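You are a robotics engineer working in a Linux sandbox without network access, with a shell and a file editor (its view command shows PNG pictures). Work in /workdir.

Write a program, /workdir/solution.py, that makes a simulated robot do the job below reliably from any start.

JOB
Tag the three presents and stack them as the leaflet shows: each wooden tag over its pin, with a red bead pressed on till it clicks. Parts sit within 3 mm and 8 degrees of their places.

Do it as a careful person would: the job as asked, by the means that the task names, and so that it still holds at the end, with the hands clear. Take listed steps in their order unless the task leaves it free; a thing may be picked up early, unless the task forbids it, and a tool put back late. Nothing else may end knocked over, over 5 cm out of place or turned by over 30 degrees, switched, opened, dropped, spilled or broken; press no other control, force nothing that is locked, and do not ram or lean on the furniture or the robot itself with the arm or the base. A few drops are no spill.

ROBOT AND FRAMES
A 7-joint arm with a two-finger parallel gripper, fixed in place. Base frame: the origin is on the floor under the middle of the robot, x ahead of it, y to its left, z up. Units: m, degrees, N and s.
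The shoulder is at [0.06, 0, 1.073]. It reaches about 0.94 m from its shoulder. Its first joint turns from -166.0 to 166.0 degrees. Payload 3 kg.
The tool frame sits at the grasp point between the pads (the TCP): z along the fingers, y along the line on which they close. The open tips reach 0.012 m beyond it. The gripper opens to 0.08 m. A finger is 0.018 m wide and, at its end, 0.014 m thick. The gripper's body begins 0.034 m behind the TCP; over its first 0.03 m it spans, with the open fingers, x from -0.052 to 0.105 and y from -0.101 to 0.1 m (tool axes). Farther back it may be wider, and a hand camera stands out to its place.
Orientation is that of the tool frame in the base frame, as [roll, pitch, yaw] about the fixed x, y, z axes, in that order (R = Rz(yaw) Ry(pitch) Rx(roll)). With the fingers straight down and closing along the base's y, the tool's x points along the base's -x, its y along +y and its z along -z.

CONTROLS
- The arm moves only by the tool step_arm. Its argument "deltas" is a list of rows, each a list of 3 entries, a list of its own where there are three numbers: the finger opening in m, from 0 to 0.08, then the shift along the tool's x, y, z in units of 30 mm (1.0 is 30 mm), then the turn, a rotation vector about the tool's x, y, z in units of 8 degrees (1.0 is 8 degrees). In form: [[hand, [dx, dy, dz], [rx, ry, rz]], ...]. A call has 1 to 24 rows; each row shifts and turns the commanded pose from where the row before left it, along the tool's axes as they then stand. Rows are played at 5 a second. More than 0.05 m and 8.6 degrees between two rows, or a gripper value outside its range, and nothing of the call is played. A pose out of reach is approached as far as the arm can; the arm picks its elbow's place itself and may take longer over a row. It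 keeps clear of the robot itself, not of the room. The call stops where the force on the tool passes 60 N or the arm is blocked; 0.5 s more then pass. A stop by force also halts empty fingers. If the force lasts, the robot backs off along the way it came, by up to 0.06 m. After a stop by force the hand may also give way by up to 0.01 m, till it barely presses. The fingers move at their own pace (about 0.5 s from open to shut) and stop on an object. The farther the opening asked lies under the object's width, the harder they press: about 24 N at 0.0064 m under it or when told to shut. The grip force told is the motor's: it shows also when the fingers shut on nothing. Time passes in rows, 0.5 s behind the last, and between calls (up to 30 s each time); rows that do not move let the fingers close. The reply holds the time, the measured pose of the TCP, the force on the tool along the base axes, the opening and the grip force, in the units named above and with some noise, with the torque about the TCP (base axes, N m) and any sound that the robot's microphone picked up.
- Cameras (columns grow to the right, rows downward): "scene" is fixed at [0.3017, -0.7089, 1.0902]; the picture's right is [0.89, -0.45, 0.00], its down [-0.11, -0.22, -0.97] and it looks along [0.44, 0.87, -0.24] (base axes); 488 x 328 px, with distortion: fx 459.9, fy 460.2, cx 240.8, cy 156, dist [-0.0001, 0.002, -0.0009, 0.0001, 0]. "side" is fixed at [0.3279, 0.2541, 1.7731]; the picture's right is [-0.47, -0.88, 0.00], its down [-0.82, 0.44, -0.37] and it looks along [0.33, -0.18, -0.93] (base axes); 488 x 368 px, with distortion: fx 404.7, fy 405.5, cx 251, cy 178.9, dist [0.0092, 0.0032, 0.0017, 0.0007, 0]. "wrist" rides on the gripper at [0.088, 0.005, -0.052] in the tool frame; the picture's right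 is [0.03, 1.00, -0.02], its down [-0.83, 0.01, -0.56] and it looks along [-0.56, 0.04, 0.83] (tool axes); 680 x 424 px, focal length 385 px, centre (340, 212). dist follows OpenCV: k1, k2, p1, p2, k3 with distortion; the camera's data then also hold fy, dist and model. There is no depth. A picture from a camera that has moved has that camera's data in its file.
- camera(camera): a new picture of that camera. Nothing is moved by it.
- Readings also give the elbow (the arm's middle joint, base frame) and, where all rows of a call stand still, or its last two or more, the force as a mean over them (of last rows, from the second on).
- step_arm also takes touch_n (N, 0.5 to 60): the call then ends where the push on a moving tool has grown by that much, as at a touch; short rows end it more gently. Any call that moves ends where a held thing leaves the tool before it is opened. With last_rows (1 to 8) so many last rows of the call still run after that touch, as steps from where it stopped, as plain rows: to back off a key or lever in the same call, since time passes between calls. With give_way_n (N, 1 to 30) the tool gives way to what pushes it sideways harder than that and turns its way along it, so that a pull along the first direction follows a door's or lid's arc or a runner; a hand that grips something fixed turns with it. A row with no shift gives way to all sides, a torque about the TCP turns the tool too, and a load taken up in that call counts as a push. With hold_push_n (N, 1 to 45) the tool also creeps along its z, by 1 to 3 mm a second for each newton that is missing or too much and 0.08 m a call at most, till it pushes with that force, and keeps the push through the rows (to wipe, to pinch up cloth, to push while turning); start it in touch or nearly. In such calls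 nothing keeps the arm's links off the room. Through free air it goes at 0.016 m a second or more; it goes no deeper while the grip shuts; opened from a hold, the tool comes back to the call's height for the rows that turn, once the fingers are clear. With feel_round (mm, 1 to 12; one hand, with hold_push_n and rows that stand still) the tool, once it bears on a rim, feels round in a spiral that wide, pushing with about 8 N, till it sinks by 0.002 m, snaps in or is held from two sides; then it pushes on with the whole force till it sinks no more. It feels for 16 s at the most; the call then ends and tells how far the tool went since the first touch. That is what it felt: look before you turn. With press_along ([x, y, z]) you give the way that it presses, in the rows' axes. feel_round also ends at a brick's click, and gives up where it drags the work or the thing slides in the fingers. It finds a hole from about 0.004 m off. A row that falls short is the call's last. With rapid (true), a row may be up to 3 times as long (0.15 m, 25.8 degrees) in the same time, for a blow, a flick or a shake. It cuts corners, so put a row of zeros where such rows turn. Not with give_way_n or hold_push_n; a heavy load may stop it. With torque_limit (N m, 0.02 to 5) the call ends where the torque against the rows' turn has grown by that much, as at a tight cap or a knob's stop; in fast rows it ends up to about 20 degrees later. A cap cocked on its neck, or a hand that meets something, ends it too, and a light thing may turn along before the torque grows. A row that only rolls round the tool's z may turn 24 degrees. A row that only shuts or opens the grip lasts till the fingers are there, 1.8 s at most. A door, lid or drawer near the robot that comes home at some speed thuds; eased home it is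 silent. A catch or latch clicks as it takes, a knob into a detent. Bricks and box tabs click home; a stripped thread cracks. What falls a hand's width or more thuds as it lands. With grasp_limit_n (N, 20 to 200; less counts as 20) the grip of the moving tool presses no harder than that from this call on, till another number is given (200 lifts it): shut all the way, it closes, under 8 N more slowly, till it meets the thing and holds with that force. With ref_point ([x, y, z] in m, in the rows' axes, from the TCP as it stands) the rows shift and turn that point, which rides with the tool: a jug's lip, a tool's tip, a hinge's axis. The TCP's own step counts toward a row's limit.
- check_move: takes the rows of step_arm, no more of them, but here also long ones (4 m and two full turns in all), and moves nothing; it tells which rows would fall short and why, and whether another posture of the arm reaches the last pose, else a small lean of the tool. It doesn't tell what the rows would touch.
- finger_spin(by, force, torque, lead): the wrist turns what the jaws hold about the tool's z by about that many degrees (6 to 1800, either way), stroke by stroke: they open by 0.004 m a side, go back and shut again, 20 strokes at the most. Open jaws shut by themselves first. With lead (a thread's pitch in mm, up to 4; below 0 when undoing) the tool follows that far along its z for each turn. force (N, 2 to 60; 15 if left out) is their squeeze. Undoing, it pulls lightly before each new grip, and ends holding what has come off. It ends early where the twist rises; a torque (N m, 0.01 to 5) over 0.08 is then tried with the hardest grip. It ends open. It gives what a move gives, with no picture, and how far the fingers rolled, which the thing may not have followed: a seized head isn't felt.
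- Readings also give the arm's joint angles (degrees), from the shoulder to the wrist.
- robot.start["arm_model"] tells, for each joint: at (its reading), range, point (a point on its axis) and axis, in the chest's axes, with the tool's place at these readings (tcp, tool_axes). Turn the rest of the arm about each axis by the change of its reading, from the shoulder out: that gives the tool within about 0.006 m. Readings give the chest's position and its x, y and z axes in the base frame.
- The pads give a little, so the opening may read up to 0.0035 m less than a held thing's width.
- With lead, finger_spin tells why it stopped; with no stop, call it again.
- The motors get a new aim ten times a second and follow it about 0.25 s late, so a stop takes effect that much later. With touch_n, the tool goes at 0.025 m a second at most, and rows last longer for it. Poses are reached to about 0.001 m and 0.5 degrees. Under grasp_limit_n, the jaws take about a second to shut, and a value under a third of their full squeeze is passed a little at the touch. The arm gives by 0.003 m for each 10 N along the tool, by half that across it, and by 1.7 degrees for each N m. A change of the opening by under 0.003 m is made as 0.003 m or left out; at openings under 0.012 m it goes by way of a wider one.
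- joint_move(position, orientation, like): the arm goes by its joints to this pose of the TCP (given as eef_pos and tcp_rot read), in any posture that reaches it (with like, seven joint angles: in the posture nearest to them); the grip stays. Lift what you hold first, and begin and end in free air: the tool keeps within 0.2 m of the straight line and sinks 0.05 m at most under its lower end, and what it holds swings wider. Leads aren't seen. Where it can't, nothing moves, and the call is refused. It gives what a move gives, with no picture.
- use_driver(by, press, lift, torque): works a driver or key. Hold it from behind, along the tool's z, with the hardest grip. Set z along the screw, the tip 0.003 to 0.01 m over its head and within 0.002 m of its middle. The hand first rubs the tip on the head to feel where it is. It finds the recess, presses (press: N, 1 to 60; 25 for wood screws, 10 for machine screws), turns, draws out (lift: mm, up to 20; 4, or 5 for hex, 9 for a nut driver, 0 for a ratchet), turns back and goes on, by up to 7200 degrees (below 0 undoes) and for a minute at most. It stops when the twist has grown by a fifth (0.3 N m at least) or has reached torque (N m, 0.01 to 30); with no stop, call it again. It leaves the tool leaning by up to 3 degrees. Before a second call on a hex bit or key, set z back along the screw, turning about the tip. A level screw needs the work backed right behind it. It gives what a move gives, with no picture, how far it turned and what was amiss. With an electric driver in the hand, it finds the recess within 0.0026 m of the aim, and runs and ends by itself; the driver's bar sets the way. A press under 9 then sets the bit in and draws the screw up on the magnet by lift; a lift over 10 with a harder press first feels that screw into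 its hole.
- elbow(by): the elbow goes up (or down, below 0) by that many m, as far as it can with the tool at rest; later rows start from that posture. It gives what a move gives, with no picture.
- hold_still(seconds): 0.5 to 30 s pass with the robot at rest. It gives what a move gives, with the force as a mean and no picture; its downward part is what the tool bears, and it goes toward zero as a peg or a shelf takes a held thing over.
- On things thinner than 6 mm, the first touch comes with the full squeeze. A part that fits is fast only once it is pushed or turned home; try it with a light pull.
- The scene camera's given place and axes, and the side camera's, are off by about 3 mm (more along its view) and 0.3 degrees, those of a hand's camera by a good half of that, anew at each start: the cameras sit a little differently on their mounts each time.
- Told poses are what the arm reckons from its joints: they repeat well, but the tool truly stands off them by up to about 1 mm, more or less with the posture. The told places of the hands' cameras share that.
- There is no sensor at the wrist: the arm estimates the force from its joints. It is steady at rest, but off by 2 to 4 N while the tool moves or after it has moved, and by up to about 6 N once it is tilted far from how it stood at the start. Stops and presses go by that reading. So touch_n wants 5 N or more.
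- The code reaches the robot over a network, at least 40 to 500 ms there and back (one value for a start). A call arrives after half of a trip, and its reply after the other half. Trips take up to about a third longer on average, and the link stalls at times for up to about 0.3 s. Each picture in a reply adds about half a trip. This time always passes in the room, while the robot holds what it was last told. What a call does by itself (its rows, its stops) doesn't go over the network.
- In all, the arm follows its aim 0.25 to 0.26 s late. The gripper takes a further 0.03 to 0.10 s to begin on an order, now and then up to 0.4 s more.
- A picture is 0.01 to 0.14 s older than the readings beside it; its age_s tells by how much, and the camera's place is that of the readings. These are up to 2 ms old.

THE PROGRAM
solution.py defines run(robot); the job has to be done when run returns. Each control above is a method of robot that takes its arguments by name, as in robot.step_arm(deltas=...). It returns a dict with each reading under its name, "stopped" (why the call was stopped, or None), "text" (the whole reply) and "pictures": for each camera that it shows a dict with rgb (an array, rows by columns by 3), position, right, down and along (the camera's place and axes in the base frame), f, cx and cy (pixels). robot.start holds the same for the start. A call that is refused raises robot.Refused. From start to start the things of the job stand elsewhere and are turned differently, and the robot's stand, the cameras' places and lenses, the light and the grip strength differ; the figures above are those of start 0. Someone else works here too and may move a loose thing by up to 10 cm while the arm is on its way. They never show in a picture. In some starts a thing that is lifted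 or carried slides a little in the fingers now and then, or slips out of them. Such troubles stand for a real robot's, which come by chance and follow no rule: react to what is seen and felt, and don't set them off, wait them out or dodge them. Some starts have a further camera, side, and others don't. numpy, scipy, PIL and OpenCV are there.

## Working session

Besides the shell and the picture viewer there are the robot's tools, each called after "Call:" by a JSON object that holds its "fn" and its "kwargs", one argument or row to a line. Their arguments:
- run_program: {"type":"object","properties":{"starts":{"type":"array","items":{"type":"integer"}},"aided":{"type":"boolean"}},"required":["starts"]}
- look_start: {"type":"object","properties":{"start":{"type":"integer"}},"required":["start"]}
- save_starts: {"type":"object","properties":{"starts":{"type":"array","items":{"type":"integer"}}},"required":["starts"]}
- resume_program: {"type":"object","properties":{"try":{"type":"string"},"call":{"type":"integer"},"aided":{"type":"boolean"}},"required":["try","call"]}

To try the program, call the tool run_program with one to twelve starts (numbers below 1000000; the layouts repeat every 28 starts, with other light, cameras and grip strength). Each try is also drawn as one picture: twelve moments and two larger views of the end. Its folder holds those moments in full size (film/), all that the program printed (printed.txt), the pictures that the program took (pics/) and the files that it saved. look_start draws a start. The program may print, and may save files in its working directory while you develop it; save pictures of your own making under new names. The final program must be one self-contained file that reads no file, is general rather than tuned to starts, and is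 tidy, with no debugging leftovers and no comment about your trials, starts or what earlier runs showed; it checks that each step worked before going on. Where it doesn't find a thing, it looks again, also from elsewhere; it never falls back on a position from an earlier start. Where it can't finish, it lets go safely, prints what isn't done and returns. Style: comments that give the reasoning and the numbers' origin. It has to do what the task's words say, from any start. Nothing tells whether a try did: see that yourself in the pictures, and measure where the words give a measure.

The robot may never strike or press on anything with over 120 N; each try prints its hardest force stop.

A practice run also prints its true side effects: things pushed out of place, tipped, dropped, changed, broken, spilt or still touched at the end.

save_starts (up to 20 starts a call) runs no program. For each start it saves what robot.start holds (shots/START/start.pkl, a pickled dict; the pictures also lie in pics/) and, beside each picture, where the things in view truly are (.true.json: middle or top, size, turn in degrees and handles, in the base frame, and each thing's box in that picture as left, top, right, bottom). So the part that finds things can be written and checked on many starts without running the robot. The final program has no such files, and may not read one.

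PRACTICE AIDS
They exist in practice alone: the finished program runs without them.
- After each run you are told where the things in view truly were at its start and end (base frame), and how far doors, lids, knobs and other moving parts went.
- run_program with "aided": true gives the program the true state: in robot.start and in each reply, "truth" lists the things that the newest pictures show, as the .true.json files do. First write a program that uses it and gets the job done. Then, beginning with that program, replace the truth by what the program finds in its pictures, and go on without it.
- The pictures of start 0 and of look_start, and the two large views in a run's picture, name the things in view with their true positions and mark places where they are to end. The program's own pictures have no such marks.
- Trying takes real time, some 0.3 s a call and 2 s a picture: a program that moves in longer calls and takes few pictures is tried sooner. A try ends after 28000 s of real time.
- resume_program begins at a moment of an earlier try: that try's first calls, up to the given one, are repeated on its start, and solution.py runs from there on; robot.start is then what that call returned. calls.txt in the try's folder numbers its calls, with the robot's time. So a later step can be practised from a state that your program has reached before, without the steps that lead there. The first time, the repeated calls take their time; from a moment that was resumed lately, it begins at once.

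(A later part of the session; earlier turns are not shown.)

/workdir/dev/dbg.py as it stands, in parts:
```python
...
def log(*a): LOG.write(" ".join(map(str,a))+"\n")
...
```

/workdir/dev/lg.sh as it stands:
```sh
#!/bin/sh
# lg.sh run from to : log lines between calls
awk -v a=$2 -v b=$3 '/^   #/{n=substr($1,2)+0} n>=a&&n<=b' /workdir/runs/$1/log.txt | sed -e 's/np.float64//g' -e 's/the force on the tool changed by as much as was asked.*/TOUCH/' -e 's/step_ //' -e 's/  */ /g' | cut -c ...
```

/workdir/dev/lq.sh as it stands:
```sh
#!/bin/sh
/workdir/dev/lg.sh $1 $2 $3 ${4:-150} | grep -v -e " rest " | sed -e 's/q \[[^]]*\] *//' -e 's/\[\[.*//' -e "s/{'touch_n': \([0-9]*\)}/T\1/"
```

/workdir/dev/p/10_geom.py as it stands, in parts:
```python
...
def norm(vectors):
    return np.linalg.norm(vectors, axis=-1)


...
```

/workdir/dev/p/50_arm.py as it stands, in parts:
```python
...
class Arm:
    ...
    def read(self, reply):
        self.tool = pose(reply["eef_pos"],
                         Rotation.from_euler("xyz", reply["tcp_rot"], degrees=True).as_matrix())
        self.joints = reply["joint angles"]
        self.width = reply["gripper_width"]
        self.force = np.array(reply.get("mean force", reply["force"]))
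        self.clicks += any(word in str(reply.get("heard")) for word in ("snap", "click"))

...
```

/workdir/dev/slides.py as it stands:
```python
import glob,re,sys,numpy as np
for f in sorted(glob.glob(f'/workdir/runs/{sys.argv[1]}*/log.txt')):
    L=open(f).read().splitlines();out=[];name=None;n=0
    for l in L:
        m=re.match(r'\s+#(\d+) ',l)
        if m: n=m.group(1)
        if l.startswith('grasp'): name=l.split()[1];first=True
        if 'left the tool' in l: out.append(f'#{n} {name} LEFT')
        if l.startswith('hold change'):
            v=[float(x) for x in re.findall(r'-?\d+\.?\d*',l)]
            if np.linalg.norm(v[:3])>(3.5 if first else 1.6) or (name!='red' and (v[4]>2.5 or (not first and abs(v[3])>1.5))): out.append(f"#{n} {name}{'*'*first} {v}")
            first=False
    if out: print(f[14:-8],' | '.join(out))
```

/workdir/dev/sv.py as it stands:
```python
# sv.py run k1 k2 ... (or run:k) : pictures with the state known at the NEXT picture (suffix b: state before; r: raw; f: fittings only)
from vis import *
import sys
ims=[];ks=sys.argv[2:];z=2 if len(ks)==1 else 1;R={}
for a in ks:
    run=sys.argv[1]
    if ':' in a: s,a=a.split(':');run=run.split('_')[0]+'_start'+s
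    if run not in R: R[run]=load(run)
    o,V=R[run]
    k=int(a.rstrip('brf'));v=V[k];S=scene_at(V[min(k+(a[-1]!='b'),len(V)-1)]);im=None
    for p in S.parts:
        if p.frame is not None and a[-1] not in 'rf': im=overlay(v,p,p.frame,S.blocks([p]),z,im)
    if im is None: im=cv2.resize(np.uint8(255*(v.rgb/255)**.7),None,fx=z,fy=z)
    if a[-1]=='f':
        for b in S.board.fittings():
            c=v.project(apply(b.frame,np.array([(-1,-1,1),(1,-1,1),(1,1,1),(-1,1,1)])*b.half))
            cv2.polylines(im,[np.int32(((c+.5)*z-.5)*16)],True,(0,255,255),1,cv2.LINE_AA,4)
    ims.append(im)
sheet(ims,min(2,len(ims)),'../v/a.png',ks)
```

```bash
cd /workdir/dev; cat p/30_vision.py
```

```text
# ---------------------------------------------------------------- the parts

class Part:
    """A thing of the job: the edges by which it is known, and where it was last seen.

    Its measures are nominal mm, of which each is `mm` metres long in this kit.
    An edge sample has a point, a tangent and a direction across the edge. If it
    is `signed`, the colour mix `channel` falls in that direction; else any
    contrast will do. `faces` are the two normals that decide whether it shows.
    """
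    base = None                 # the part that it is to sit on
    seat = np.zeros(3)          # where on that
    placed = False              # whether it has been seen there,
    clicked = False             # and whether it is fast there
    tumbled = False             # whether it may lie any way up, for all that its outline shows
    SLACK = 20, 20, 20, 10, 10, 10      # how freely a fit may shift (mm) and turn it
    SURE_SCORE = 0.85           # from this share of matched edges on, no better fit is sought
    MIN_COUNT = 20              # so many edge samples show that it is where it was expected
    CANDIDATES = 4              # how many likely places a search examines
    PLAIN = False               # whether `channel` falls across all its edges, seen blurred
    DROP = 0                    # from how high it may be let go when it is turned over
    OTHER_RESTS = []            # the turns from upright with which it may lie after a fall
    TURNS = [(0, 0, 0)]         # the ways in which it may be turned when it is put in place

    def __init__(self, name, low, high, channel):
        self.name = name
        self.low, self.high = np.array(low, float), np.array(high, float)
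        self.channel = np.array(channel, np.float32)
        self.mm = 0.96 * MM     # kits come a few percent under nominal; this is measured later
        self.frame = None
        self.samples = []

    def add_edge(self, a, b, across, faces, signed, spacing, radius=0.0):
        count = max(1, round(norm(b - a) / spacing))
        for share in (np.arange(count) + 0.5) / count:
            self.samples.append((a + (b - a) * share, unit(b - a), across, *faces, signed, radius))

    def add_loop(self, corners, spacing):
        corners = np.c_[corners, np.zeros(len(corners))]
        for a, b in zip(corners, np.roll(corners, -1, 0)):
            self.add_edge(a, b, unit(np.cross(b - a, UP)), (UP, UP), True, spacing)

    def finish(self, inset, outset):
        (self.points, self.tangents, self.across, self.face_a, self.face_b,
         self.signed, self.radius) = (np.array(column) for column in zip(*self.samples))
        self.patches = -inset, outset       # how far across its edges colours are sampled

    def edges(self, eye):
        """Point, tangent, way across and signedness of the edges seen from `eye`."""
        sight = unit(eye - self.points)
        a, b = (sight * self.face_a).sum(1), (sight * self.face_b).sum(1)
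        # Marks need a face that isn't seen edge-on; a rounded edge counts only as outline.
        shown = np.where(self.signed, a > 0.25, a * b < 0)
        out = unit(np.cross(self.tangents, sight))
        out *= np.sign((out * self.across).sum(1))[:, None]
        points = self.points + out * self.radius[:, None]
        return points[shown], self.tangents[shown], self.across[shown], self.signed[shown]

    @staticmethod
    def likeness(profile):
        """A weight for each place in the lines of colours that are sampled across its edges."""
        return 1

    def at(self, points):
        return apply(self.frame, np.asarray(points) * self.mm)

    def middle(self):
        return self.at((self.low + self.high) / 2)

    def body(self):
        return Block(self.frame, self.low * self.mm, self.high * self.mm)

    def blocks(self):
        return [self.body()]

    def relay_grasps(self):
        """The grasps with which it can at least be laid elsewhere."""
        return self.grasps()

    def righting(self, grasps, most=180):
        """The grasps that can leave it tilted by `most` or less, with that tilt in their cost."""
        tilts = [tilt_of(self.set_down(grasp.held)) for grasp in grasps]
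        return [grasp._replace(cost=grasp.cost + tilt / 8)
                for grasp, tilt in zip(grasps, tilts) if tilt <= most]

    def set_down(self, held):
        """The least tilt, over an edge of its foot, at which a hand that has it clears the ground."""
        corners = Block(np.eye(4), self.low * self.mm, self.high * self.mm).surface(1)
        for lean in range(0, 95, 5):
            turn = rot(-unit(lean_of(held)) * lean)
            if lies_low(turn @ held[:3, :3]):       # the 20 cm wide palm then has to lie level
                jaws = turn @ held[:3, 1]
                turn = rot(turn_between(jaws, jaws * (1, 1, 0))) @ turn
            edge = min(corners, key=lambda corner: turn[2] @ corner)
            tilt = pose(edge, turn) @ pose(-edge)
            tool = tilt @ held
            drop = max(0, edge[2] + 3 * MM - apply(tool, HAND_POINTS)[:, 2].min())
            # A low hand is eased by 25 degrees, from which every part still falls upright.
            if (drop <= self.DROP and lean >= 25 and tool[2, 2] < 0.05) if lies_low(tool) else not drop:
                break
        return shifted(tilt, UP * drop)

    def goal(self, turn=(0, 0, 0)):
        return self.base.frame @ pose(self.seat * self.mm, rot(turn))

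    def goals(self):
        return [self.goal(turn) for turn in self.TURNS]

    def error(self, point=(0, 0, 0)):
        """How far a point of it is from its goal: sideways, in height, and the part's angle."""
        shift = apply(inv(self.goal()), self.at(point)) - np.multiply(point, self.mm)
        return np.array([norm(shift[:2]), abs(shift[2]), apart(self.goal(), self.frame)[1]])

    def in_place(self, lenience=1.0):
        return all(self.error((self.low + self.high) / 2) < np.array(self.TOLERANCE) * lenience)


class Present(Part):
    """A box with a pin where its two ribbons cross; its origin is the middle of its top."""
    HEIGHT, ROUNDING, PIN_HEIGHT, RIBBON = 45.0, 2.2, 12.6, 7.6
    STEP, YAWS, MIN_SCORE = 2.2 * MM, range(0, 360, 4), 0.62
    TOLERANCE = 1.6 * MM, 2 * MM, 2.5
    OTHER_RESTS = [(0, 90, 0), (0, -90, 0), (90, 0, 0), (-90, 0, 0)]

    def __init__(self, name, size, pin, channel, colours_fit):
        half = np.array([size[0], size[1], self.HEIGHT]) / 2
        middle = -UP * half[2]
        super().__init__(name, middle - half, middle + half, channel)
        self.pin = np.array([*pin, 0.0])
        self.colours_fit = colours_fit
        axes = np.eye(3)
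        for i, j, si, sj in itertools.product(range(3), range(3), (-1, 1), (-1, 1)):
            if i == j:
                continue
            k = 3 - i - j
            face, side, run = si * axes[i], sj * axes[j], axes[k] * (half[k] - 2)
            if i < j:
                core = middle + face * (half[i] - self.ROUNDING) + side * (half[j] - self.ROUNDING)
                self.add_edge(core - run, core + run, unit(face + side), (face, side),
                              False, 3.0, self.ROUNDING)
            if j < 2 and face[2] >= 0:
                ribbon = self.RIBBON if i == 2 else self.RIBBON - 0.5
                line = middle + face * (half[i] + 0.1) + axes[j] * pin[j] + side * ribbon / 2
                stretches = [(-run, run)]
                if i == 2:
                    gap = self.RIBBON / 2 + 1
                    stretches = [(-run, axes[k] * (pin[k] - gap)), (axes[k] * (pin[k] + gap), run)]
                for a, b in stretches:
                    self.add_edge(line + a, line + b, side, (face, face), True, 2.0)
        for side in np.array([(0.8, 0.6, 0), (-0.8, -0.6, 0)]):
            self.add_edge(self.pin + 2 * UP, self.pin + 10 * UP, side, (UP, -UP), False, 2.0, 1.4)
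        self.finish(4, 5)

    def blocks(self):
        low, high = self.pin - (2, 2, 0), self.pin + (2, 2, self.PIN_HEIGHT)
        return [self.body(), Block(self.frame, low * self.mm, high * self.mm)]

    def grasps(self):
        # With the tips 20 mm deep, the shanks stay above a neighbour of the same height.
        return [grasp for along in (0, -20, 20, -40, 40)
                for grasp in grasps_at(np.array([0, along, -20]) * MM, 2 * self.high[0] * self.mm,
                                       (-90, 90), (10, 20, 30, 40), abs(along) / 25, rolls=(7, 14))]

    def pin_grasps(self, height=1.5, width=3, pitches=(15, 25, 35, 45)):
        return list(grasps_at(self.pin * self.mm + UP * height * MM, width * self.mm,
                              range(0, 360, 15), pitches, 8.0, kind="pin"))

    def relay_grasps(self):
        grasps = self.grasps() + self.pin_grasps()
        if tilt_of(self.frame) > 45:
            # From square across its pin, the hand rights a present that lies on its side.
            # Taken by top and bottom, it at least comes to lie where the pin is free.
            grasps += self.pin_grasps(3, pitches=(60, 75, 90))
            for side, along in itertools.product((-1, 1), (0, -30, 30)):
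                middle = np.array([side * self.high[0], along, -self.HEIGHT / 2]) * self.mm
                grasps += moved(pose(middle, rot((0, side * 90, 0))),
                                grasps_at(-UP * 15 * MM, self.HEIGHT * self.mm, (-90, 90), (20, 40), 20))
        return grasps


class Tag(Part):
    """A flat cut-out; its origin is the middle of its hole, on the upper face."""
    THICKNESS = 3.1
    PLAIN = True
    OTHER_RESTS, DROP = [(0, 180, 0)], 35 * MM
    STEP, YAWS, MIN_SCORE, SURE_SCORE = 1.1 * MM, range(0, 360, 4), 0.72, 0.95
    TOLERANCE = 1.9 * MM, 2 * MM, 4.5       # the hole has 1 mm of play round the pin,
    # with which it also goes on a little askew.
    TURNS = [(0, 0, 0), (5, 0, 0), (-5, 0, 0), (0, 3, 0), (0, -3, 0), (0, 6, 0), (0, -6, 0)]

    def __init__(self, name, outlines, handles):
        loops = [np.array(loop.split(), float).reshape(-1, 2) / 10 for loop in outlines.split(";")]
        super().__init__(name, [*loops[0].min(0), -self.THICKNESS], [*loops[0].max(0), 0],
                         (1.0, 0.0, -0.6))
        self.handles = []       # middle and width of what an 18 mm pad meets at each handle's y
        for y in handles:
            x = loops[0][np.abs(loops[0][:, 1] - y) < 9.5, 0]
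            self.handles.append((np.array([(x.min() + x.max()) / 2, y, -self.THICKNESS]), np.ptp(x)))
        for loop in loops:
            self.add_loop(loop, 1.0)
        self.finish(0.8, 1.5)

    def edges(self, eye):
        # The cut sides are burnt black, so a side that faces the eye is always darker than
        # the top. Behind the other edges there may be anything.
        points = self.points - UP * self.THICKNESS * (eye[2] < 0)
        return points, self.tangents, self.across, (unit(eye - points) * self.across).sum(1) > 0.1

    def grasps(self):
        # The camera goes on the hole's side, so that it sees hole and pin together.
        grasps = []
        for rank, (point, width) in enumerate(self.handles):
            point, width = point * self.mm, width * self.mm
            grasps += grasps_at(point - UP * 3 * MM, width, (-90,), (10, 20, 30), rank / 5,
                                shifts=(2, 4, 6))
            grasps += grasps_at(point + UP * 0.6 * MM, width, (-90,), (5, 10), 3 + rank / 5,
                                kind="flat")
        return grasps

    def relay_grasps(self):
        # A tag that lies on its face is taken by one end and stood on the other, past the
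        # upright, so that it falls on its back.
        grasps, face_down = [], tilt_of(self.frame) > 90
        for point, width in self.handles:
            handle = pose((point + UP * self.THICKNESS * face_down) * self.mm,
                          rot((0, 180 * face_down, 0)))
            grasps += moved(handle, grasps_at(UP * 0.6 * MM, width * self.mm, (-90, 90), (10, 15),
                                              3, shifts=(4,), kind="flat"))
        return self.righting(grasps, 83)

    def touches(self):
        """Ways to put the shut fingertips on it, best on its middle."""
        middle = (self.low + self.high) / 2
        return moved(inv(self.frame), [
            touch._replace(opening=0.0) for along in (0, -12, 12, -24, 24)
            for touch in grasps_at(self.at(middle + (0, along, 0)) + UP * 2 * MM, 0.0,
                                   range(0, 360, 20), (20, 40), abs(along) / 12)])

    @staticmethod
    def colours_fit(wood, _):
        return wood[0] > 1.1 * wood[2]


class Bead(Part):
    """A ball with a flat, bored foot; its origin is the ball's centre."""
    RADIUS, FOOT = 9.0, 7.2
    PLAIN = True
    PITCHES = -25, -15, 0, 15, 30, 40   # a hand that leans farther at it meets the ground
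    CLICK_WAY = 1.5             # it slides freely on its pin but for this last stretch
    STEP, YAWS, MIN_SCORE, SURE_SCORE = 1.8 * MM, [0], 0.62, 0.9
    MIN_COUNT, CANDIDATES = 12, 12      # the fingers leave a short arc, and much else is round
    TOLERANCE = 4 * MM, 3 * MM, 360     # if not on its pin, it lies a radius or more away
    TURNS = [(0, 0, yaw) for yaw in range(0, 360, 30)]
    SLACK = 20, 20, 1, 0.001, 0.001, 0.001      # its outline tells little of its distance

    def __init__(self):
        r = self.RADIUS
        super().__init__("red bead", (-r, -r, -self.FOOT), (r, r, r), (0.3, -1.0, 0.0))
        angles = np.linspace(0, 2 * np.pi, 60, endpoint=False)
        self.circle = np.c_[np.cos(angles), np.sin(angles), 0 * angles]
        self.patches = -3, 6
        self.refused = False    # whether it has just failed to go over its pin

    def edges(self, eye):
        sight = unit(eye)
        first = unit(np.cross(sight, (0.6, 0.8, 0.0)))
        out = self.circle @ np.array([first, np.cross(sight, first), sight])
        sine = self.RADIUS / norm(eye)
        rim = self.RADIUS * (out * np.sqrt(max(1 - sine ** 2, 0)) + sight * sine)
        return rim, np.cross(sight, out), out, np.zeros(len(out), bool)

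    @staticmethod
    def likeness(profile):
        # It may be lighter or darker than what is behind it, but it is always redder. The cap
        # on the ratio keeps its own shading from counting.
        redness = np.log(np.minimum((profile[..., 0] + 7) / (profile[..., 1] + 7), 2.85))
        return -35 * ndimage.gaussian_filter1d(redness, 1.4, axis=1, order=1, mode="nearest") - 0.5

    def grasps(self):
        # With the tips higher over its foot, the hand clears what lies beside it.
        return [grasp for height in (2, 4, 5.5)
                for grasp in grasps_at(UP * (height * MM - self.FOOT * self.mm),
                                       2 * self.RADIUS * self.mm, range(0, 360, 15), (15, 30, 40),
                                       height - 2)]

    def relay_grasps(self):
        # A tipped bead is taken with the hand leaning one way and left with it leaning the other.
        grasps, width = [], 2 * self.RADIUS * self.mm
        for heading, pitch, shift in itertools.product(range(0, 360, 7), self.PITCHES, (0, -5, 5)):
            held = (inv(self.frame) @ hand_pose(self.frame[:3, 3], heading)
                    @ pose(rotation=rot((0, pitch, 0))) @ pose((shift * MM, 0, 2.5 * MM - TIP)))
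            cost = abs(pitch) / 30 + abs(shift)
            grasps += [Grasp(cost, held, held, width, width + 20 * MM, "sides"),
                       Grasp(cost + 1, held, held, width, width + 9 * MM, "sides")]
        return self.righting(grasps)

    def set_down(self, held):
        turns = [FINGERS_DOWN @ rot((0, pitch, 0)) @ held[:3, :3].T for pitch in self.PITCHES]
        return pose(UP * (self.RADIUS - self.FOOT) * self.mm, min(turns, key=tilt_of))

    @staticmethod
    def colours_fit(ball, _):
        return ball[0] > 1.65 * ball[1]


class Board(Part):
    """The grey work board, darker than the table; its origin is the middle of its top."""
    STEP, YAWS = 6 * MM, range(-90, 90, 2)
    # What stands on it, as middle (x, y), size (x, y) and height, from pictures of the kit:
    # three blocks for the tags and three studs for the beads.
    FITTINGS = ((336, 60, 18, 50, 8), (251, 60, 12, 50, 8), (176.5, 60, 18, 50, 8),
                (321, -65, 4, 4, 6), (255, -65, 4, 4, 6), (190, -65, 4, 4, 6))

    def __init__(self):
        super().__init__("board", (-380, -145, -9), (380, 145, 0), (-0.5, -0.3, -0.2))
        self.add_loop(np.array([(-1, -1), (1, -1), (1, 1), (-1, 1)]) * self.high[:2], 6.0)
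        self.finish(15, 15)

    def fittings(self):
        return [Block(self.frame @ pose(np.array([x, y, 0]) * self.mm),
                      *np.array([(-a / 2, -b / 2, 0), (a / 2, b / 2, height)]) * self.mm)
                for x, y, a, b, height in self.FITTINGS]

    @staticmethod
    def colours_fit(board, table):
        return table.sum() > board.sum()


def make_kit():
    """The parts, with their sizes and places as the leaflet's view from above shows them."""
    brown = Present("brown present", (250, 150), (-78, 18), (0.7, -1.0, 0.3),
                    lambda ribbon, paper: ribbon[0] > 1.4 * ribbon[1] and paper[0] > paper[2])
    green = Present("green present", (54, 130), (0, 44), (0.4, 0.3, 0.3),
                    lambda ribbon, paper: ribbon[0] > 1.3 * paper[0] and paper[1] > paper[0])
    starry = Present("starry present", (54, 115), (0, 37), (-0.4, -0.3, -0.3),
                     lambda ribbon, paper: paper[0] > 1.3 * ribbon[0] and ribbon[1] > ribbon[0])
    for present, x in ((green, 3), (starry, 90)):
        present.base, present.seat = brown, np.array([x, 0, Present.HEIGHT])
    # A tag's handles lie where its sides are near parallel and have no notch to catch a pad.
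    tags = [Tag("reindeer tag", REINDEER_OUTLINE, (-41, -36, -46)),
            Tag("nutcracker tag", NUTCRACKER_OUTLINE, (-40, -32, -48, -13)),
            Tag("candy cane tag", CANDY_OUTLINE, (-15, -12))]
    tags[1].OTHER_RESTS = []    # the nutcracker is the same from behind
    presents = [brown, green, starry]
    beads = [Bead() for _ in presents]
    for present, tag, bead in zip(presents, tags, beads):
        tag.base, tag.seat = present, present.pin + UP * Tag.THICKNESS
        bead.base, bead.seat = present, tag.seat + UP * Bead.FOOT
    return presents, tags, beads
```

```bash
cd /workdir/dev; for b in 01 02 03; do python3 slides.py $b; done | cut -c1-330 | head -70
```

```text
014_start7 #118 candy* [-1.4, 0.2, 0.4, 2.1, 6.4]
015_start1 #154 nutcracker* [0.4, 0.4, 6.7, 0.1, 3.2] | #167 nutcracker [0.2, -1.4, 1.5, -0.9, 4.1] | #191 candy* [-2.6, 0.5, 5.5, 4.5, 1.8]
015_start15 #30 green* [1.4, -0.2, -0.2, 5.1, 12.3] | #116 nutcracker* [0.5, -0.6, -0.5, -0.5, 6.2] | #161 red [-8.6, -4.4, -3.8, -24.0, 0.0] | #163 red [-8.5, -15.0, -10.9, 0.0, 0.0] | #167 red [-2.0, -2.3, -1.3, 0.0, 0.0]
015_start17 #95 reindeer* [-0.2, -2.5, 2.4, 1.2, 3.0] | #98 reindeer [-0.1, 1.2, 1.8, -0.4, 1.0] | #110 reindeer [0.2, 1.6, 2.3, -0.6, 2.2] | #180 red [-8.3, -16.1, -15.0, -24.0, 0.0] | #182 red [-0.2, -15.6, -12.9, -24.0, 0.0] | #184 red [0.9, -1.7, -0.7, 0.0, 0.0]
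015_start2 #101 reindeer [0.4, -3.3, 0.9, -0.9, 1.2] | #121 nutcracker [0.2, -0.7, -5.3, -0.5, 4.3] | #145 candy [-2.4, -1.0, 0.3, 4.0, 0.1]
015_start20 #97 reindeer* [-2.0, 0.1, -0.7, 3.1, 6.0]
015_start3 #75 reindeer* [-1.4, -8.4, 1.0, 3.0, 2.7] | #86 reindeer [3.2, 2.0, 0.7, -5.9, 0.7]
015_start4 #52 starry* [1.0, -0.0, 0.6, 3.0, 14.1] | #88 reindeer* [-5.1, -1.1, 2.4, 7.9, 3.8] | #91 reindeer [0.0, 2.1, 2.0, 0.5, 1.6] | #94 reindeer [-0.2, 1.3, 1.9, 0.8, 1.6]
015_start5 #73 reindeer [1.3, -0.3, -3.0, -2.2, 3.8] | #101 reindeer LEFT | #161 reindeer [-0.8, -2.1, -2.8, -0.2, 3.7] | #299 red [-2.6, -1.3, -1.2, 0.0, 0.0] | #330 red [0.7, -2.2, -0.5, 0.0, 0.0]
015_start6 #79 reindeer* [-0.2, 0.0, -0.7, -0.4, 5.5]
015_start8 #56 starry LEFT | #140 nutcracker* [0.3, -0.2, -0.2, -1.1, 6.3]
017_start10 #99 nutcracker [0.2, 1.5, -3.6, -0.0, 0.3]
017_start16 #34 green LEFT
017_start5 #34 green LEFT | #101 reindeer [2.4, -0.3, -0.4, -2.9, 0.1] | #125 nutcracker [-0.3, 2.2, -1.9, 0.4, 0.3] | #149 candy [-0.7, -0.1, -0.4, 2.2, 0.2]
017_start8 #96 reindeer* [0.8, -0.1, -7.7, -1.0, 10.8] | #100 reindeer [4.9, 5.7, 0.7, -8.0, 0.4]
017_start9 #93 reindeer [1.0, 0.4, -0.3, -2.2, 0.1] | #113 nutcracker [-0.1, 1.6, 0.3, -0.0, 0.2] | #183 red* [-6.1, 2.2, -18.0, 10.7, 33.5] | #209 red* [-4.0, -2.8, -4.3, 27.0, 12.7] | #212 red [2.2, -0.0, 0.8, 0.0, 0.0]
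018_start10 #125 candy LEFT
018_start16 #232 candy LEFT
018_start3 #140 reindeer* [-4.9, 1.6, 0.2, 7.4, 0.3] | #150 reindeer [0.1, -0.1, 2.4, -0.1, 3.7] | #193 candy [0.7, -0.5, -1.6, -0.0, 0.2]
018_start5 #76 reindeer* [-3.4, 1.2, 0.0, 5.2, 0.3]
018_start9 #120 reindeer [1.8, -0.1, -0.7, -3.0, 0.1]
019_start11 #153 nutcracker [0.2, 0.9, -5.0, -0.5, 0.3] | #208 red [-1.9, 1.9, -0.2, 0.0, 0.0]
019_start12 #32 green* [7.0, 0.7, -19.2, -0.4, 0.3] | #33 green LEFT
019_start13 #105 reindeer* [-3.6, 1.3, 1.3, 5.4, 0.4]
019_start18 #182 reindeer* [-5.2, 1.3, -0.6, 8.1, 0.2] | #185 reindeer [1.2, 4.8, -0.8, -1.3, 1.4]
019_start19 #98 reindeer [0.9, 0.5, -0.3, -1.6, 0.7]
019_start23 #137 candy [-0.2, -0.5, 0.3, 2.1, 0.2]
019_start24 #80 reindeer [2.3, 3.1, -5.4, -2.8, 7.4] | #209 red [-2.1, 3.7, 0.2, 0.0, 0.0]
020_start42 #222 starry LEFT
021_start200 #70 starry LEFT | #173 nutcracker [-1.3, 3.3, -0.0, 1.9, 0.4] | #196 candy [-0.3, -2.1, -1.7, 2.1, 2.3]
021_start201 #105 nutcracker [-0.0, 1.3, -2.0, -0.2, 0.1] | #133 candy [-1.1, -0.8, 0.0, 3.5, 0.3] | #220 red [1.2, -1.7, -0.9, 0.0, 0.0]
021_start203 #80 starry LEFT
021_start205 #275 red [1.9, 1.3, -1.2, 0.0, 0.0]
021_start207 #141 reindeer [0.2, 0.1, 2.3, -0.3, 3.1]
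021_start208 #148 red [1.7, -0.5, 1.0, 0.0, 0.0]
021_start209 #99 reindeer* [-4.2, 1.8, 0.4, 5.8, 0.4] | #216 red [0.4, 1.6, -1.2, 0.0, 0.0] | #596 red* [-2.3, -3.6, -3.3, 0.0, 0.0] | #598 red [-0.9, -1.5, -1.0, 0.0, 0.0]
021_start210 #100 nutcracker [0.3, 1.6, -0.5, -0.4, 0.1]
021_start211 #37 green* [-4.0, -2.0, -3.1, -4.5, 7.1] | #220 red [-0.9, 1.4, 1.3, 0.0, 0.0]
023_start212 #80 starry LEFT | #100 starry* [-0.3, 0.0, -19.9, -0.0, 0.2] | #101 starry LEFT | #282 nutcracker [-0.3, 3.3, 1.5, 0.3, 1.2] | #286 nutcracker [0.4, -3.3, -1.5, -0.2, 1.2] | #444 red LEFT
023_start213 #700 nutcracker [0.3, -0.7, 7.9, -0.7, 13.1] | #766 nutcracker [-0.0, -1.2, 9.1, -0.2, 14.0] | #808 nutcracker [0.5, -1.2, 8.5, -0.5, 13.5]
023_start214 #214 reindeer* [3.7, 1.1, 0.2, -5.3, 0.1]
023_start215 #368 red LEFT | #453 red LEFT
033_start216 #61 candy LEFT
034_start212 #245 reindeer [2.5, -0.4, -0.2, -4.2, 0.1] | #249 reindeer [5.3, 0.7, 9.1, -7.4, 13.9] | #315 nutcracker LEFT | #379 candy LEFT
034_start214 #293 nutcracker LEFT | #419 candy LEFT
034_start218 #429 candy LEFT | #522 candy LEFT | #557 candy LEFT | #565 candy [-1.9, -1.4, 1.4, 5.8, 4.7]
034_start219 #184 reindeer* [3.5, 0.9, -0.0, -5.2, 0.2] | #294 candy LEFT | #346 candy LEFT
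034_start221 #224 reindeer* [-1.1, 2.0, 2.6, 1.5, 5.2] | #251 reindeer* [-0.6, 0.4, 3.9, 0.6, 7.6] | #284 reindeer [1.3, 0.5, -0.4, -3.1, 0.4] | #360 candy* [0.1, -0.4, 0.5, 1.2, 3.1] | #464 candy LEFT
035_start224 #38 green LEFT | #117 reindeer [1.0, -0.2, 0.5, -1.7, 0.3] | #137 nutcracker LEFT
035_start225 #84 reindeer* [-5.1, 0.9, 0.1, 6.8, 0.2] | #189 red [-1.4, -1.9, -3.2, 0.0, 0.0]
035_start227 #132 reindeer* [-4.2, 7.2, -0.0, 5.8, 0.8]
035_start228 #57 starry* [-1.0, 0.5, 2.6, -0.1, 6.7]
035_start229 #55 green [-1.2, 0.4, -1.0, 2.5, 3.1] | #94 reindeer* [-4.1, -0.5, -14.5, 6.4, 18.1] | #98 reindeer [1.1, 5.5, -0.6, -0.3, 1.2] | #242 red [-0.8, 1.4, -2.3, 0.0, 0.0]
035_start230 #35 green LEFT | #161 reindeer [2.3, -2.6, -0.4, -3.7, 0.4]
035_start232 #63 starry* [0.9, 0.7, -19.5, -0.3, 0.4] | #64 starry LEFT | #171 reindeer [0.7, 0.2, 1.8, -0.2, 3.4] | #225 candy [-0.3, -2.3, -3.2, -0.1, 2.2] | #230 candy [0.6, 2.1, 2.9, 0.2, 2.6]
035_start233 #55 starry LEFT | #160 reindeer [1.2, -0.3, 0.3, -2.1, 0.3]
```

```bash
cd /workdir/dev; ./lq.sh 035_start232 318 336 170 | cut -c1-150; python3 - <<'E'
import glob,re,numpy as np
out=[]
for d in sorted(glob.glob('../runs/02[1-9]_*')+glob.glob('../runs/03*')):
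    try: L=open(d+'/log.txt').read().splitlines()
    except: continue
    k=None
    for l in L:
        if l.startswith(('grasp','relay')): k=0 if ('bead' in l and l.startswith('grasp')) else None;s=np.zeros(3)
        if l.startswith('hold change') and k is not None:
            s+=[float(x) for x in re.findall(r'-?\d+\.\d*',l)[:3]];k+=1
        if l.startswith('bead down 0 0'): out.append([d[8:],np.linalg.norm(s)*np.sign(s[2]),0])
        elif l.startswith('bead down'): out[-1][2]+=1
a=np.array([o[1:] for o in out]);print(len(a),np.histogram(a[:,0],np.arange(-5,4.1,.5)))
print([(o[0],round(o[1],1),o[2]) for o in out if abs(o[1])>1.8 or o[2]])
E
```

```text
 #318 518.4 n=3 [412.2 551.8 907.2] F [0.1, -0.3, -0.3] w 0.0 
 #319 523.3 n=16 [648.9 194. 885.8] F [-0.8, -0.6, -0.3] w 80.0 
 #320 pic 78
red bead is 1.0 60.0 [650.3 217.8 764.4] yaw 30.7 tilt 0.0
grasp red bead 0.2s y0 sh0 L[0 0] tw55
 #321 525.8 n=6 [650.4 217.9 801.5] F [-1.3, 0.3, 0.8] w 36.8 
 #322 pic 79
red bead is 1.0 60.0 [650.3 217.8 764.4] yaw 30.7 tilt 0.0
 #323 527.4 n=4 [650.5 217.5 801.6] F [-0.6, 0.6, 0.2] w 36.8 
settle 0 [-0.2 0.26 -0.02]
 #324 529.5 n=8 T8 [650.4 217.4 771.1] F [-0.3, -0.4, 1.1] w 36.8 
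 #325 530.7 n=2 [650.4 217.4 771.2] F [-0.4, -0.34, 1.09] w 15.4 
 #326 531.6 n=2 [650.5 217.1 790.5] F [-0.5, 0.3, -0.8] w 15.4 
 #327 pic 80
red bead fit 0.529 36.0 [651.4 218.5 783. ] yaw 30.6 tilt 0.1 True 
red bead fit 0.529 36.0 [651.4 218.5 783. ] yaw 30.6 tilt 0.1 True 
SETBACK the red bead isn't seen in the fingers
 #328 533.1 n=2 [649.9 217.1 811.5] F [-0.5, 0.5, -1.0] w 15.4 
note aside red bead 0.0 [ 0. -0. 0.] 32.832
 #329 536.9 n=6 [638.6 243. 784.7] F [0.0, -0.5, -0.8] w 15.4 
 #330 538.2 n=4 T6 [639. 243.3 771. ] F [-0.9, 0.0, 2.4] w 15.4 
 #331 539.4 n=2 [638.8 243.1 770.3] F [-0.56, -0.47, 1.85] w 24.4 
 #332 540.6 n=3 [638.2 242.9 799.6] F [-1.0, 0.1, -1.3] w 24.4 
 #333 541.4 n=1 [638.6 242.7 829.7] F [-0.3, -0.7, -0.9] w 24.4 
 #334 545.1 n=14 [ 431.8 230.3 1125.8] F [0.76, 0.59, 0.15] w 80.0 
 #335 pic 81
 #336 548.3 n=12 [ 194.4 416.2 1124.2] F [0.5, 0.5, 0.8] w 80.0 
129 (array([ 0,  0,  1,  7,  4,  4,  4,  8, 21,  9, 40, 21,  3,  1,  0,  2,  0,
        2]), array([-5. , -4.5, -4. , -3.5, -3. , -2.5, -2. , -1.5, -1. , -0.5,  0. ,
        0.5,  1. ,  1.5,  2. ,  2.5,  3. ,  3.5,  4. ]))
[('021_start201', np.float64(-5.6), 2), ('021_start202', np.float64(-1.9), 0), ('021_start202', np.float64(-1.8), 0), ('021_start202', np.float64(-3.3), 2), ('021_start203', np.float64(-2.0), 0), ('021_start204', np.float64(-2.2), 0), ('021_start205', np.float64(-1.4), 2), ('021_start205', np.float64(-3.3), 1), ('021_start205', np.float64(-3.4), 2), ('021_start206', np.float64(-0.5), 3), ('021_start207', np.float64(-2.7), 2), ('021_start207', np.float64(-2.7), 0), ('021_start207', np.float64(-3.2), 0), ('021_start208', np.float64(-1.3), 2), ('021_start208', np.float64(-1.2), 2), ('021_start209', np.float64(-3.3), 2), ('021_start209', np.float64(-3.8), 7), ('021_start209',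 np.float64(-3.1), 6), ('021_start209', np.float64(3.9), 1), ('021_start209', np.float64(2.9), 1), ('021_start209', np.float64(1.7), 6), ('021_start209', np.float64(-2.2), 1), ('021_start209', np.float64(-7.4), 6), ('021_start209', np.float64(2.9), 3), ('021_start209', np.float64(3.5), 4), ('021_start209', np.float64(0.0), 3), ('021_start209', np.float64(-2.2), 7), ('021_start210', np.float64(-2.1), 0), ('021_start211', np.float64(-2.5), 2), ('023_start212', np.float64(0.4), 14), ('023_start212', np.float64(0.2), 14), ('023_start212', np.float64(0.6), 14), ('023_start217', np.float64(0.7), 14), ('023_start217', np.float64(0.4), 14), ('023_start217', np.float64(0.2), 14), ('025_start213', np.float64(0.5), 14), ('025_start213', np.float64(0.5), 14), ('025_start213', np.float64(0.4), 14), ('025_start216', np.float64(1.3), 14), ('025_start216', np.float64(0.7), 14), ('025_start216', np.float64(0.6), 14), ('026_start213', np.float64(0.2), 14), ('026_start213', np.float64(1.0), 14), ('026_start213', np.float64(1.3), 14), ('027_start216', np.float64(0.4), 14), ('027_start216', np.float64(0.4), 14), ('027_start216', np.float64(0.5), 14), ('029_start216', np.float64(0.7), 14), ('035_start225', np.float64(-3.5), 1), ('035_start225', np.float64(0.0), 14), ('035_start229', np.float64(-2.9), 2), ('035_start233', np.float64(-1.4), 2)]
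```

```bash
cd /workdir/dev; cat p/40_view.py; cat vis.py; cat hand_set.py | head -40
```

```text
# ---------------------------------------------------------------- pictures

GAMMA = 2.2


class Optics:
    """What holds for all wrist pictures of one run."""

    def __init__(self):
        self.correction = np.eye(4)     # from the camera's told pose to its true one


class View:
    """A picture of the wrist camera, with where camera and fingers were."""

    def __init__(self, picture, tool, opening, optics):
        self.rgb = np.asarray(picture["rgb"])
        axes = np.c_[picture["right"], picture["down"], picture["along"]]
        self.told = pose(picture["position"], Rotation.from_matrix(axes).as_matrix())
        self.f = float(picture["f"])
        self.centre = np.array([picture["cx"], picture["cy"]]) - 0.5    # as a pixel index
        self.size = np.array(self.rgb.shape[1::-1])
        self.tool, self.optics = tool, optics
        self.arm_error = np.zeros(3)
        self.in_the_way = finger_blocks(tool, opening, grow=3)

    @property
    def camera(self):
        return shifted(self.told @ self.optics.correction, self.arm_error)

    def project(self, points):
        local = apply(inv(self.camera), points)
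        return self.f * local[..., :2] / np.maximum(local[..., 2:], 1e-4) + self.centre

    def shows(self, points, blocks=()):
        pixels, eye = self.project(points), self.camera[:3, 3]
        shown = ((pixels > 4) & (pixels < self.size - 5)).all(-1)
        for block in (*self.in_the_way, *blocks):
            shown &= ~block.hides(eye, points)
        return shown

    def colours(self, pixels):
        rows_columns = np.moveaxis(pixels[..., ::-1], -1, 0)
        planes = [ndimage.map_coordinates(self.rgb[..., k], rows_columns, np.float32,
                                          order=1, mode="nearest") for k in range(3)]
        return np.stack(planes, -1)


def match_edges(view, part, frame, reach, blocks):
    """Look for each of the part's edges within `reach` pixels across it.

    Gives, for all edges in sight: where they are in space, how many pixels they move
    for each m of shift, how far off they were found, if they were, and which of the
    part's axes they run along.
    """
    camera = view.camera
    points, tangents, across, signed = part.edges(apply(inv(frame), camera[:3, 3]) / part.mm)
    points = apply(frame, points * part.mm)
    shown = view.shows(points, blocks)
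    points, signed, axis = points[shown], signed[shown], np.abs(tangents[shown]).argmax(1)
    tangents, across = tangents[shown] @ frame[:3, :3].T, across[shown] @ frame[:3, :3].T
    pixels = view.project(points)
    along = unit(view.project(points + tangents * 1e-4) - pixels)
    normal = along[:, ::-1] * (1, -1)
    normal *= np.sign((normal * (view.project(points + across * 1e-4) - pixels)).sum(1))[:, None]

    steps = np.arange(-reach - 2.0, reach + 2.01, 0.5)
    line = pixels[:, None] + normal[:, None] * steps[:, None]
    profile = sum(view.colours(line + along[:, None] * k) for k in (-1, 0, 1)) / 3
    # Blur mixes light, not grey values: with the gamma left in, edges shift to their dark side.
    grey = profile.max(1).mean(1)[:, None] + 3
    light = (profile / grey[..., None]) ** GAMMA * grey[..., None] / GAMMA
    slope = 2 * ndimage.gaussian_filter1d(light, 1.4, axis=1, order=1, mode="nearest")
    strength = np.where(signed[:, None], -slope @ part.channel, norm(slope) / np.sqrt(3))
    strength *= part.likeness(profile)
    before, middle, after = strength[:, :-2], strength[:, 1:-1], strength[:, 2:]
    # The threshold lies over the grain and over the soft shadows of the hand.
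    floor = 1.0 + 0.01 * grey
    peaks = np.where((middle >= before) & (middle > after) & (middle > floor), middle, 0)
    merit = np.sqrt(peaks) * np.exp(-0.5 * (steps[1:-1] / reach) ** 2)
    best = np.arange(len(points)), merit.argmax(1)
    bend = np.minimum(before[best] - 2 * middle[best] + after[best], -1e-6)
    offset = steps[1:-1][best[1]] + 0.25 * (before[best] - after[best]) / bend
    found = merit[best] > 0

    local = apply(inv(camera), points)
    pull = np.c_[normal, -(normal * local[:, :2]).sum(1) / local[:, 2]] * view.f / local[:, 2:]
    telling = found | (grey[:, 0] > 25)         # in black shadow, a missing edge says nothing
    return [each[telling] for each in
            (points, pull @ camera[:3, :3].T, np.where(found, offset, 0), found, axis)]


class Fit:
    """A fitted pose, from `seen` edge samples along each axis of which `matched` match."""

    def __init__(self, frame, matched, seen):
        self.frame, self.count = frame, seen.sum()
        self.evidence = 3 * matched.sum() - 2 * seen.sum()      # a miss counts as two matches
        # A box that has slid along itself still matches its long edges: the worst axis counts.
        self.score = min((matched / np.maximum(seen, 1))[seen >= min(12, seen.max())])


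def fit_part(views, part, frame, slack, reaches=(8, 5, 3, 2, 2), blocks=(), calibrate=False):
    """Fit a part's pose to its edges in the views, by robust Gauss-Newton steps.

    `slack` tells how far the pose may differ from `frame` (three shifts in mm and
    three turns in degrees, base axes). With `calibrate`, the camera's mounting and
    the part's size are fitted too, and each view may be off by the arm's own error.
    """
    optics, prior = views[0].optics, frame
    spread = np.r_[np.array(slack[:3]) * MM, slack[3:]]
    if calibrate:
        # The robot's data: mounting off by 2 mm (more along the view) and 0.2 degrees;
        # tool poses off by up to 1 mm, though much alike nearby. Sizes differ by some percent.
        spread = np.r_[spread, 0.05, np.array([2, 2, 3]) * MM, [0.2] * 3,
                       [0.15 * MM] * 3 * len(views)]
    for reach in reaches:
        normal, gradient = np.diag(spread ** -2.0), np.zeros(len(spread))
        gradient[:6] = np.r_[prior[:3, 3] - frame[:3, 3], rot_vector(prior @ inv(frame))]
        if calibrate:
            gradient[7:] = -np.r_[optics.correction[:3, 3], rot_vector(optics.correction),
                                  np.ravel([view.arm_error for view in views])]
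        gradient /= spread ** 2
        matched, seen = np.zeros(3), np.zeros(3)
        for k, view in enumerate(views):
            points, pull, offset, found, axis = match_edges(view, part, frame, reach, blocks)
            arm = points - frame[:3, 3]
            rows = np.zeros((len(points), len(spread)))
            rows[:, :6] = np.c_[pull, np.radians(np.cross(arm, pull))]
            if calibrate:
                axes, eye = view.camera[:3, :3], view.camera[:3, 3]
                rows[:, 6:13] = np.c_[(pull * arm).sum(1), -pull @ axes,
                                      -np.radians(np.cross(points - eye, pull)) @ axes]
                rows[:, 13 + 3 * k:16 + 3 * k] = -pull
            weight = found / (1 + (offset / (0.3 * reach + 0.3)) ** 2) ** 2
            normal += rows.T @ (rows * weight[:, None])
            gradient += rows.T @ (offset * weight)
            close = np.abs(offset) < 1.1 + 0.4 * MM * norm(pull)    # grain, and the model's error
            matched += np.bincount(axis, found & close, 3)
            seen += np.bincount(axis, minlength=3)
        step = np.linalg.solve(normal, gradient)
        frame = pose(frame[:3, 3] + step[:3], rot(step[3:6]) @ frame[:3, :3])
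        if calibrate:
            part.mm *= 1 + step[6]
            optics.correction = optics.correction @ pose(step[7:10], rot(step[10:13]))
            for view, shift in zip(views, step[13:].reshape(-1, 3)):
                view.arm_error = view.arm_error + shift
    return Fit(frame, matched, seen)


def pattern_colours(view, part, frame, blocks):
    """The colours on the two sides of the part's signed edges; None if those are hidden."""
    marks, _, across, signed = part.edges(apply(inv(frame), view.camera[:3, 3]) / part.mm)
    patches = [apply(frame, (marks + across * offset)[signed | part.PLAIN] * part.mm)
               for offset in part.patches]
    sides = [view.colours(view.project(points))[view.shows(points, blocks)] for points in patches]
    return [np.median(side, 0) for side in sides] if min(map(len, sides)) >= 8 else None


def darkest_spot(view, bead, blocks):
    """The bead's turn that best explains a dark spot as its bore, and how bright that spot is
    against the flat round it. Opposite sides are averaged, so that shading cancels."""
    tips = [-axis * tilt for axis in bead.circle for tilt in range(66, 181, 6)]
    axes = Rotation.from_rotvec(tips, degrees=True).as_matrix()
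    centre = bead.frame[:3, 3]
    spot, flat = (centre + (radius * bead.circle[::2] - UP * bead.FOOT) * bead.mm @ axes
                  for radius in (1.2, 3.6))
    shown = view.shows(flat, blocks).all(1) & (axes[:, 2] @ unit(centre - view.camera[:3, 3]) > 0.4)
    spot, flat = (np.log(view.colours(view.project(points))[..., 0] + 2) for points in (spot, flat))
    share = np.exp(shown * (spot.mean(1) - flat.reshape(-1, 2, 5, 3).mean((1, 3)).min(1)))
    trace("bore", share.min(), norm(tips[share.argmin()]))
    return axes[share.argmin()].T, share.min()


def edge_field(picture, channel, blur):
    """Which way a colour mix falls at each pixel, as x + iy; of length near 1 at any clear
    edge, so that shadows and exposure don't count."""
    mix = picture @ channel / (ndimage.gaussian_filter(picture.mean(2), 2 * blur) + 15)
    slope = blur * (ndimage.gaussian_filter(mix, blur, order=(0, 1))
                    + 1j * ndimage.gaussian_filter(mix, blur, order=(1, 0)))
    return -slope / (np.abs(slope) + 0.03)


def poses_near(view, part, frame):
    """The poses within about 15 mm and 25 degrees of `frame` that best suit the picture.

    Matching each edge to its nearest goes wrong on a fretted outline from 2 mm off. So poses
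    are drawn at random round the best so far, ever closer, in an ever sharper picture.
    """
    points, tangents, across, signed = part.edges(apply(inv(frame), view.camera[:3, 3]) / part.mm)
    chosen = np.flatnonzero(view.shows(apply(frame, points * part.mm)))
    if len(chosen) < 10:
        return []
    chosen = chosen[::len(chosen) // 120 + 1]
    signed = signed[chosen] | part.PLAIN
    marks = apply(frame, np.array([points, points + tangents, points + across])[:, chosen] * part.mm)
    here, ahead, beyond = view.project(marks) @ (1, 1j)
    quarter_turn = 1j * np.sign(((beyond - here) * np.conj(ahead - here)).imag)
    centre = marks[0].mean(0)
    pixel = norm(centre - view.camera[:3, 3]) / view.f
    random, best = np.random.default_rng(0), np.zeros((1, 6))
    for stage, blur in enumerate(np.array([3, 2, 1.5, 1.2, 1, 0.7, 0.5]) * MM):
        spread = np.minimum(part.SLACK, np.repeat((7, 12), 3)) * np.repeat((MM, 1), 3) * 0.6 ** stage
        changes = np.vstack([best, random.choice(best, 2000) + random.normal(0, spread, (2000, 6))])
        turns = Rotation.from_rotvec(-changes[:, 3:], degrees=True).as_matrix()
        here, ahead = view.project((marks[:2, None] - centre) @ turns + centre + changes[:, None, :3])
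        column, row = np.moveaxis(np.clip(np.rint(here), 0, view.size - 1).astype(int), -1, 0)
        agreement = (edge_field(view.rgb, part.channel, max(0.8, blur / pixel))[row, column]
                     * np.conj(unit(ahead - here) @ (1, 1j) * quarter_turn)).real
        score = np.where(signed, agreement, np.abs(agreement)).mean(1)
        best = changes[np.argsort(-score)[:30]]
    return [pose(centre + change[:3], rot(change[3:])) @ pose(-centre) @ frame for change in best[:3]]


def search_part(views, part, ground, reach, blocks=(), rest=(0, 0, 0)):
    """The likeliest poses of a part that lies on a plane, within `reach` (x, y) of its origin.

    The pictures are redrawn as seen from above and correlated with the part's edges.
    Several views agree only on what does lie in the plane, not on the leaflet's drawings.
    """
    lying = pose(rotation=rot(rest))
    lying[2, 3] = -apply(lying, [part.low, part.high])[:, 2].min() * part.mm
    marks, _, across, signed = part.edges(lying[2, :3] * 1e4)
    marks, signed = apply(lying, marks * part.mm), signed | part.PLAIN
    across = unit(across @ lying[:2, :3].T) @ (1, 1j)
    height, marks = np.median(marks[:, 2]), marks[:, :2] @ (1, 1j) / part.STEP
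    sizes = [fft.next_fast_len(int(2 * (r / part.STEP + np.abs(marks).max())) + 2) for r in reach]
    x, y = np.meshgrid(*((np.arange(size) - size // 2) * part.STEP for size in sizes))
    points = apply(ground, np.stack([x, y, np.full_like(x, height)], -1))
    field, cover = 0, 0
    for view in views:
        valid = cv2.resize(view.shows(points[::4, ::4], blocks).astype(np.uint8), sizes)
        field += valid * edge_field(view.colours(view.project(points)), part.channel, 1)
        cover += valid
    field = (field / np.maximum(cover, 1)).astype(np.complex64)
    # Squared, a direction loses its sign. Unsigned edges help out where signed ones are few.
    kinds = [(signed, 1)] + [(~signed, 2)] * int(signed.mean() < 0.45)
    spectra = [fft.fft2(field ** power) for _, power in kinds]
    best, best_yaw = np.zeros(x.shape, np.float32), np.zeros(x.shape)
    for yaw in part.YAWS:
        turn, product = np.exp(1j * np.radians(yaw)), 0
        for (chosen, power), spectrum in zip(kinds, spectra):
            cells = np.round(marks[chosen] * turn)
            pattern = np.zeros(x.shape, np.complex64)
            np.add.at(pattern, (cells.imag.astype(int), cells.real.astype(int)),
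                      (across[chosen] * turn) ** power)
            product += spectrum * np.conj(fft.fft2(pattern))
        score = fft.ifft2(product).real / len(marks)
        best_yaw[score > best] = yaw
        best = np.maximum(best, score)
    best *= (np.abs(x) <= reach[0]) & (np.abs(y) <= reach[1])
    peaks = np.argwhere((best == ndimage.maximum_filter(best, 7)) & (best > 0.05))
    peaks = sorted(map(tuple, peaks), key=lambda cell: -best[cell])[:part.CANDIDATES]
    return [ground @ level_pose((x[cell], y[cell], 0), best_yaw[cell]) @ lying for cell in peaks]


import glob as _g,time,os
for _f in sorted(_g.glob('/workdir/dev/p/*.py')): exec(compile(open(_f).read(),_f,'exec'))
from util import *
np.set_printoptions(suppress=True,precision=2,linewidth=200)
def show(F): return f'{np.round(F[:3,3]*1e3,1)} yaw {yaw_of(F):.1f} tilt {tilt_of(F):.1f}'
QUIET=[0]
def trace(*a):
    if not QUIET[0]: print(*[show(x) if isinstance(x,np.ndarray) and x.shape==(4,4) else round(float(x),3) if isinstance(x,float) else x for x in a])
def load(r):
    P=pickle.load(open(f'/workdir/runs/{r}/pics.pkl','rb'));o=Optics();V=[]
    fs=sorted(_g.glob(f'/workdir/runs/{r}/pics/*wrist.png'))[-len(P):]
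    for k,p in enumerate(P):
        if 'rgb' not in p['pic']: p['pic']['rgb']=cv2.imdecode(p['png'],1) if p['png'] is not None else cv2.imread(fs[k])[...,::-1].copy()
        v=View(p['pic'],pose(p['p'],p['R']),p['w'],o);v.name=p['name'];v.truth=p['truth'];v.rec=p;V.append(v)
    return o,V
def scene_at(v):
    S=Scene();p=v.rec;v.optics.correction=p['corr'];S.board.frame=p['board'];S.board.mm=p['mm']
    for part,(f,pl) in zip(S.parts,p['state']): part.frame=f;part.placed=pl;part.mm=p['mm']
    return S
def overlay(v,shape,frame,blocks=(),k=2,im=None):
    if im is None: im=cv2.resize(np.uint8(255*(v.rgb/255)**.7),None,fx=k,fy=k,interpolation=cv2.INTER_CUBIC)
    pts,pull,off,found,_=match_edges(v,shape,frame,2,blocks)
    for u,o,f in zip(v.project(pts),off,found):
        cv2.circle(im,tuple(np.int32(np.round(((u+.5)*k-.5)*16))),14,(0,255,0) if f and abs(o)<.7 else (255,255,0) if f and abs(o)<1.5 else (0,80,255),-1,cv2.LINE_AA,4)
    return im
def true_frame(part,t,s):
    if isinstance(part,Present): return level_pose([*t['centre'][:2],t['centre'][2]+.0165*s],t['yaw'])
    return level_pose(t['centre'],t['yaw'])@pose(-(part.low+part.high)/2*s*MM)
# collects all in-hand pictures: (run, pic index, part index, guess frame)
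from vis import *
import re,sys
def in_hand(run):
    L=open(f'/workdir/runs/{run}/log.txt').read().splitlines();out=[];k=None;name=None
    for i,l in enumerate(L):
        m=re.match(r'\s+#(\d+) pic (\d+)',l)
        if m: k=int(m.group(2))
        if l.startswith('hold change') or "isn't seen in the fingers" in l: out.append(k)
    return out
def held(v,S):
    return min(S.parts[1:],key=lambda p:norm(p.middle()-v.tool[:3,3])+p.placed)
def truth_of(v,p):
    c=[t for t in v.truth or [] if p.name.split()[0] in t['name'] and any(w in t['name'] for w in ('present',' tag','bead'))]
    return min(c,key=lambda t:norm(np.array(t['centre'])-p.middle()),default=None)
if __name__=='__main__':
    ims=[];lab=[]
    for run in ['014_start0','014_start7']+[f'015_start{s}' for s in (1,5,15,17,21,25)]:
        o,V=load(run)
        for k in in_hand(run):
            v=V[k];S=scene_at(v);p=held(v,S)
            if isinstance(p,Bead):
                c=np.int32(v.project(v.tool[:3,3]));ims.append(np.uint8(255*(v.rgb[c[1]-60:c[1]+70,c[0]-70:c[0]+70]/255)**.7));lab.append(f'{run[9:]}:{k}')
    sheet(ims,9,'../v/a.png',lab)
```

```bash
cd /workdir/dev; python3 sv.py 035_start232 80b 2>&1 | tail -3
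```

```text
(no output)
```

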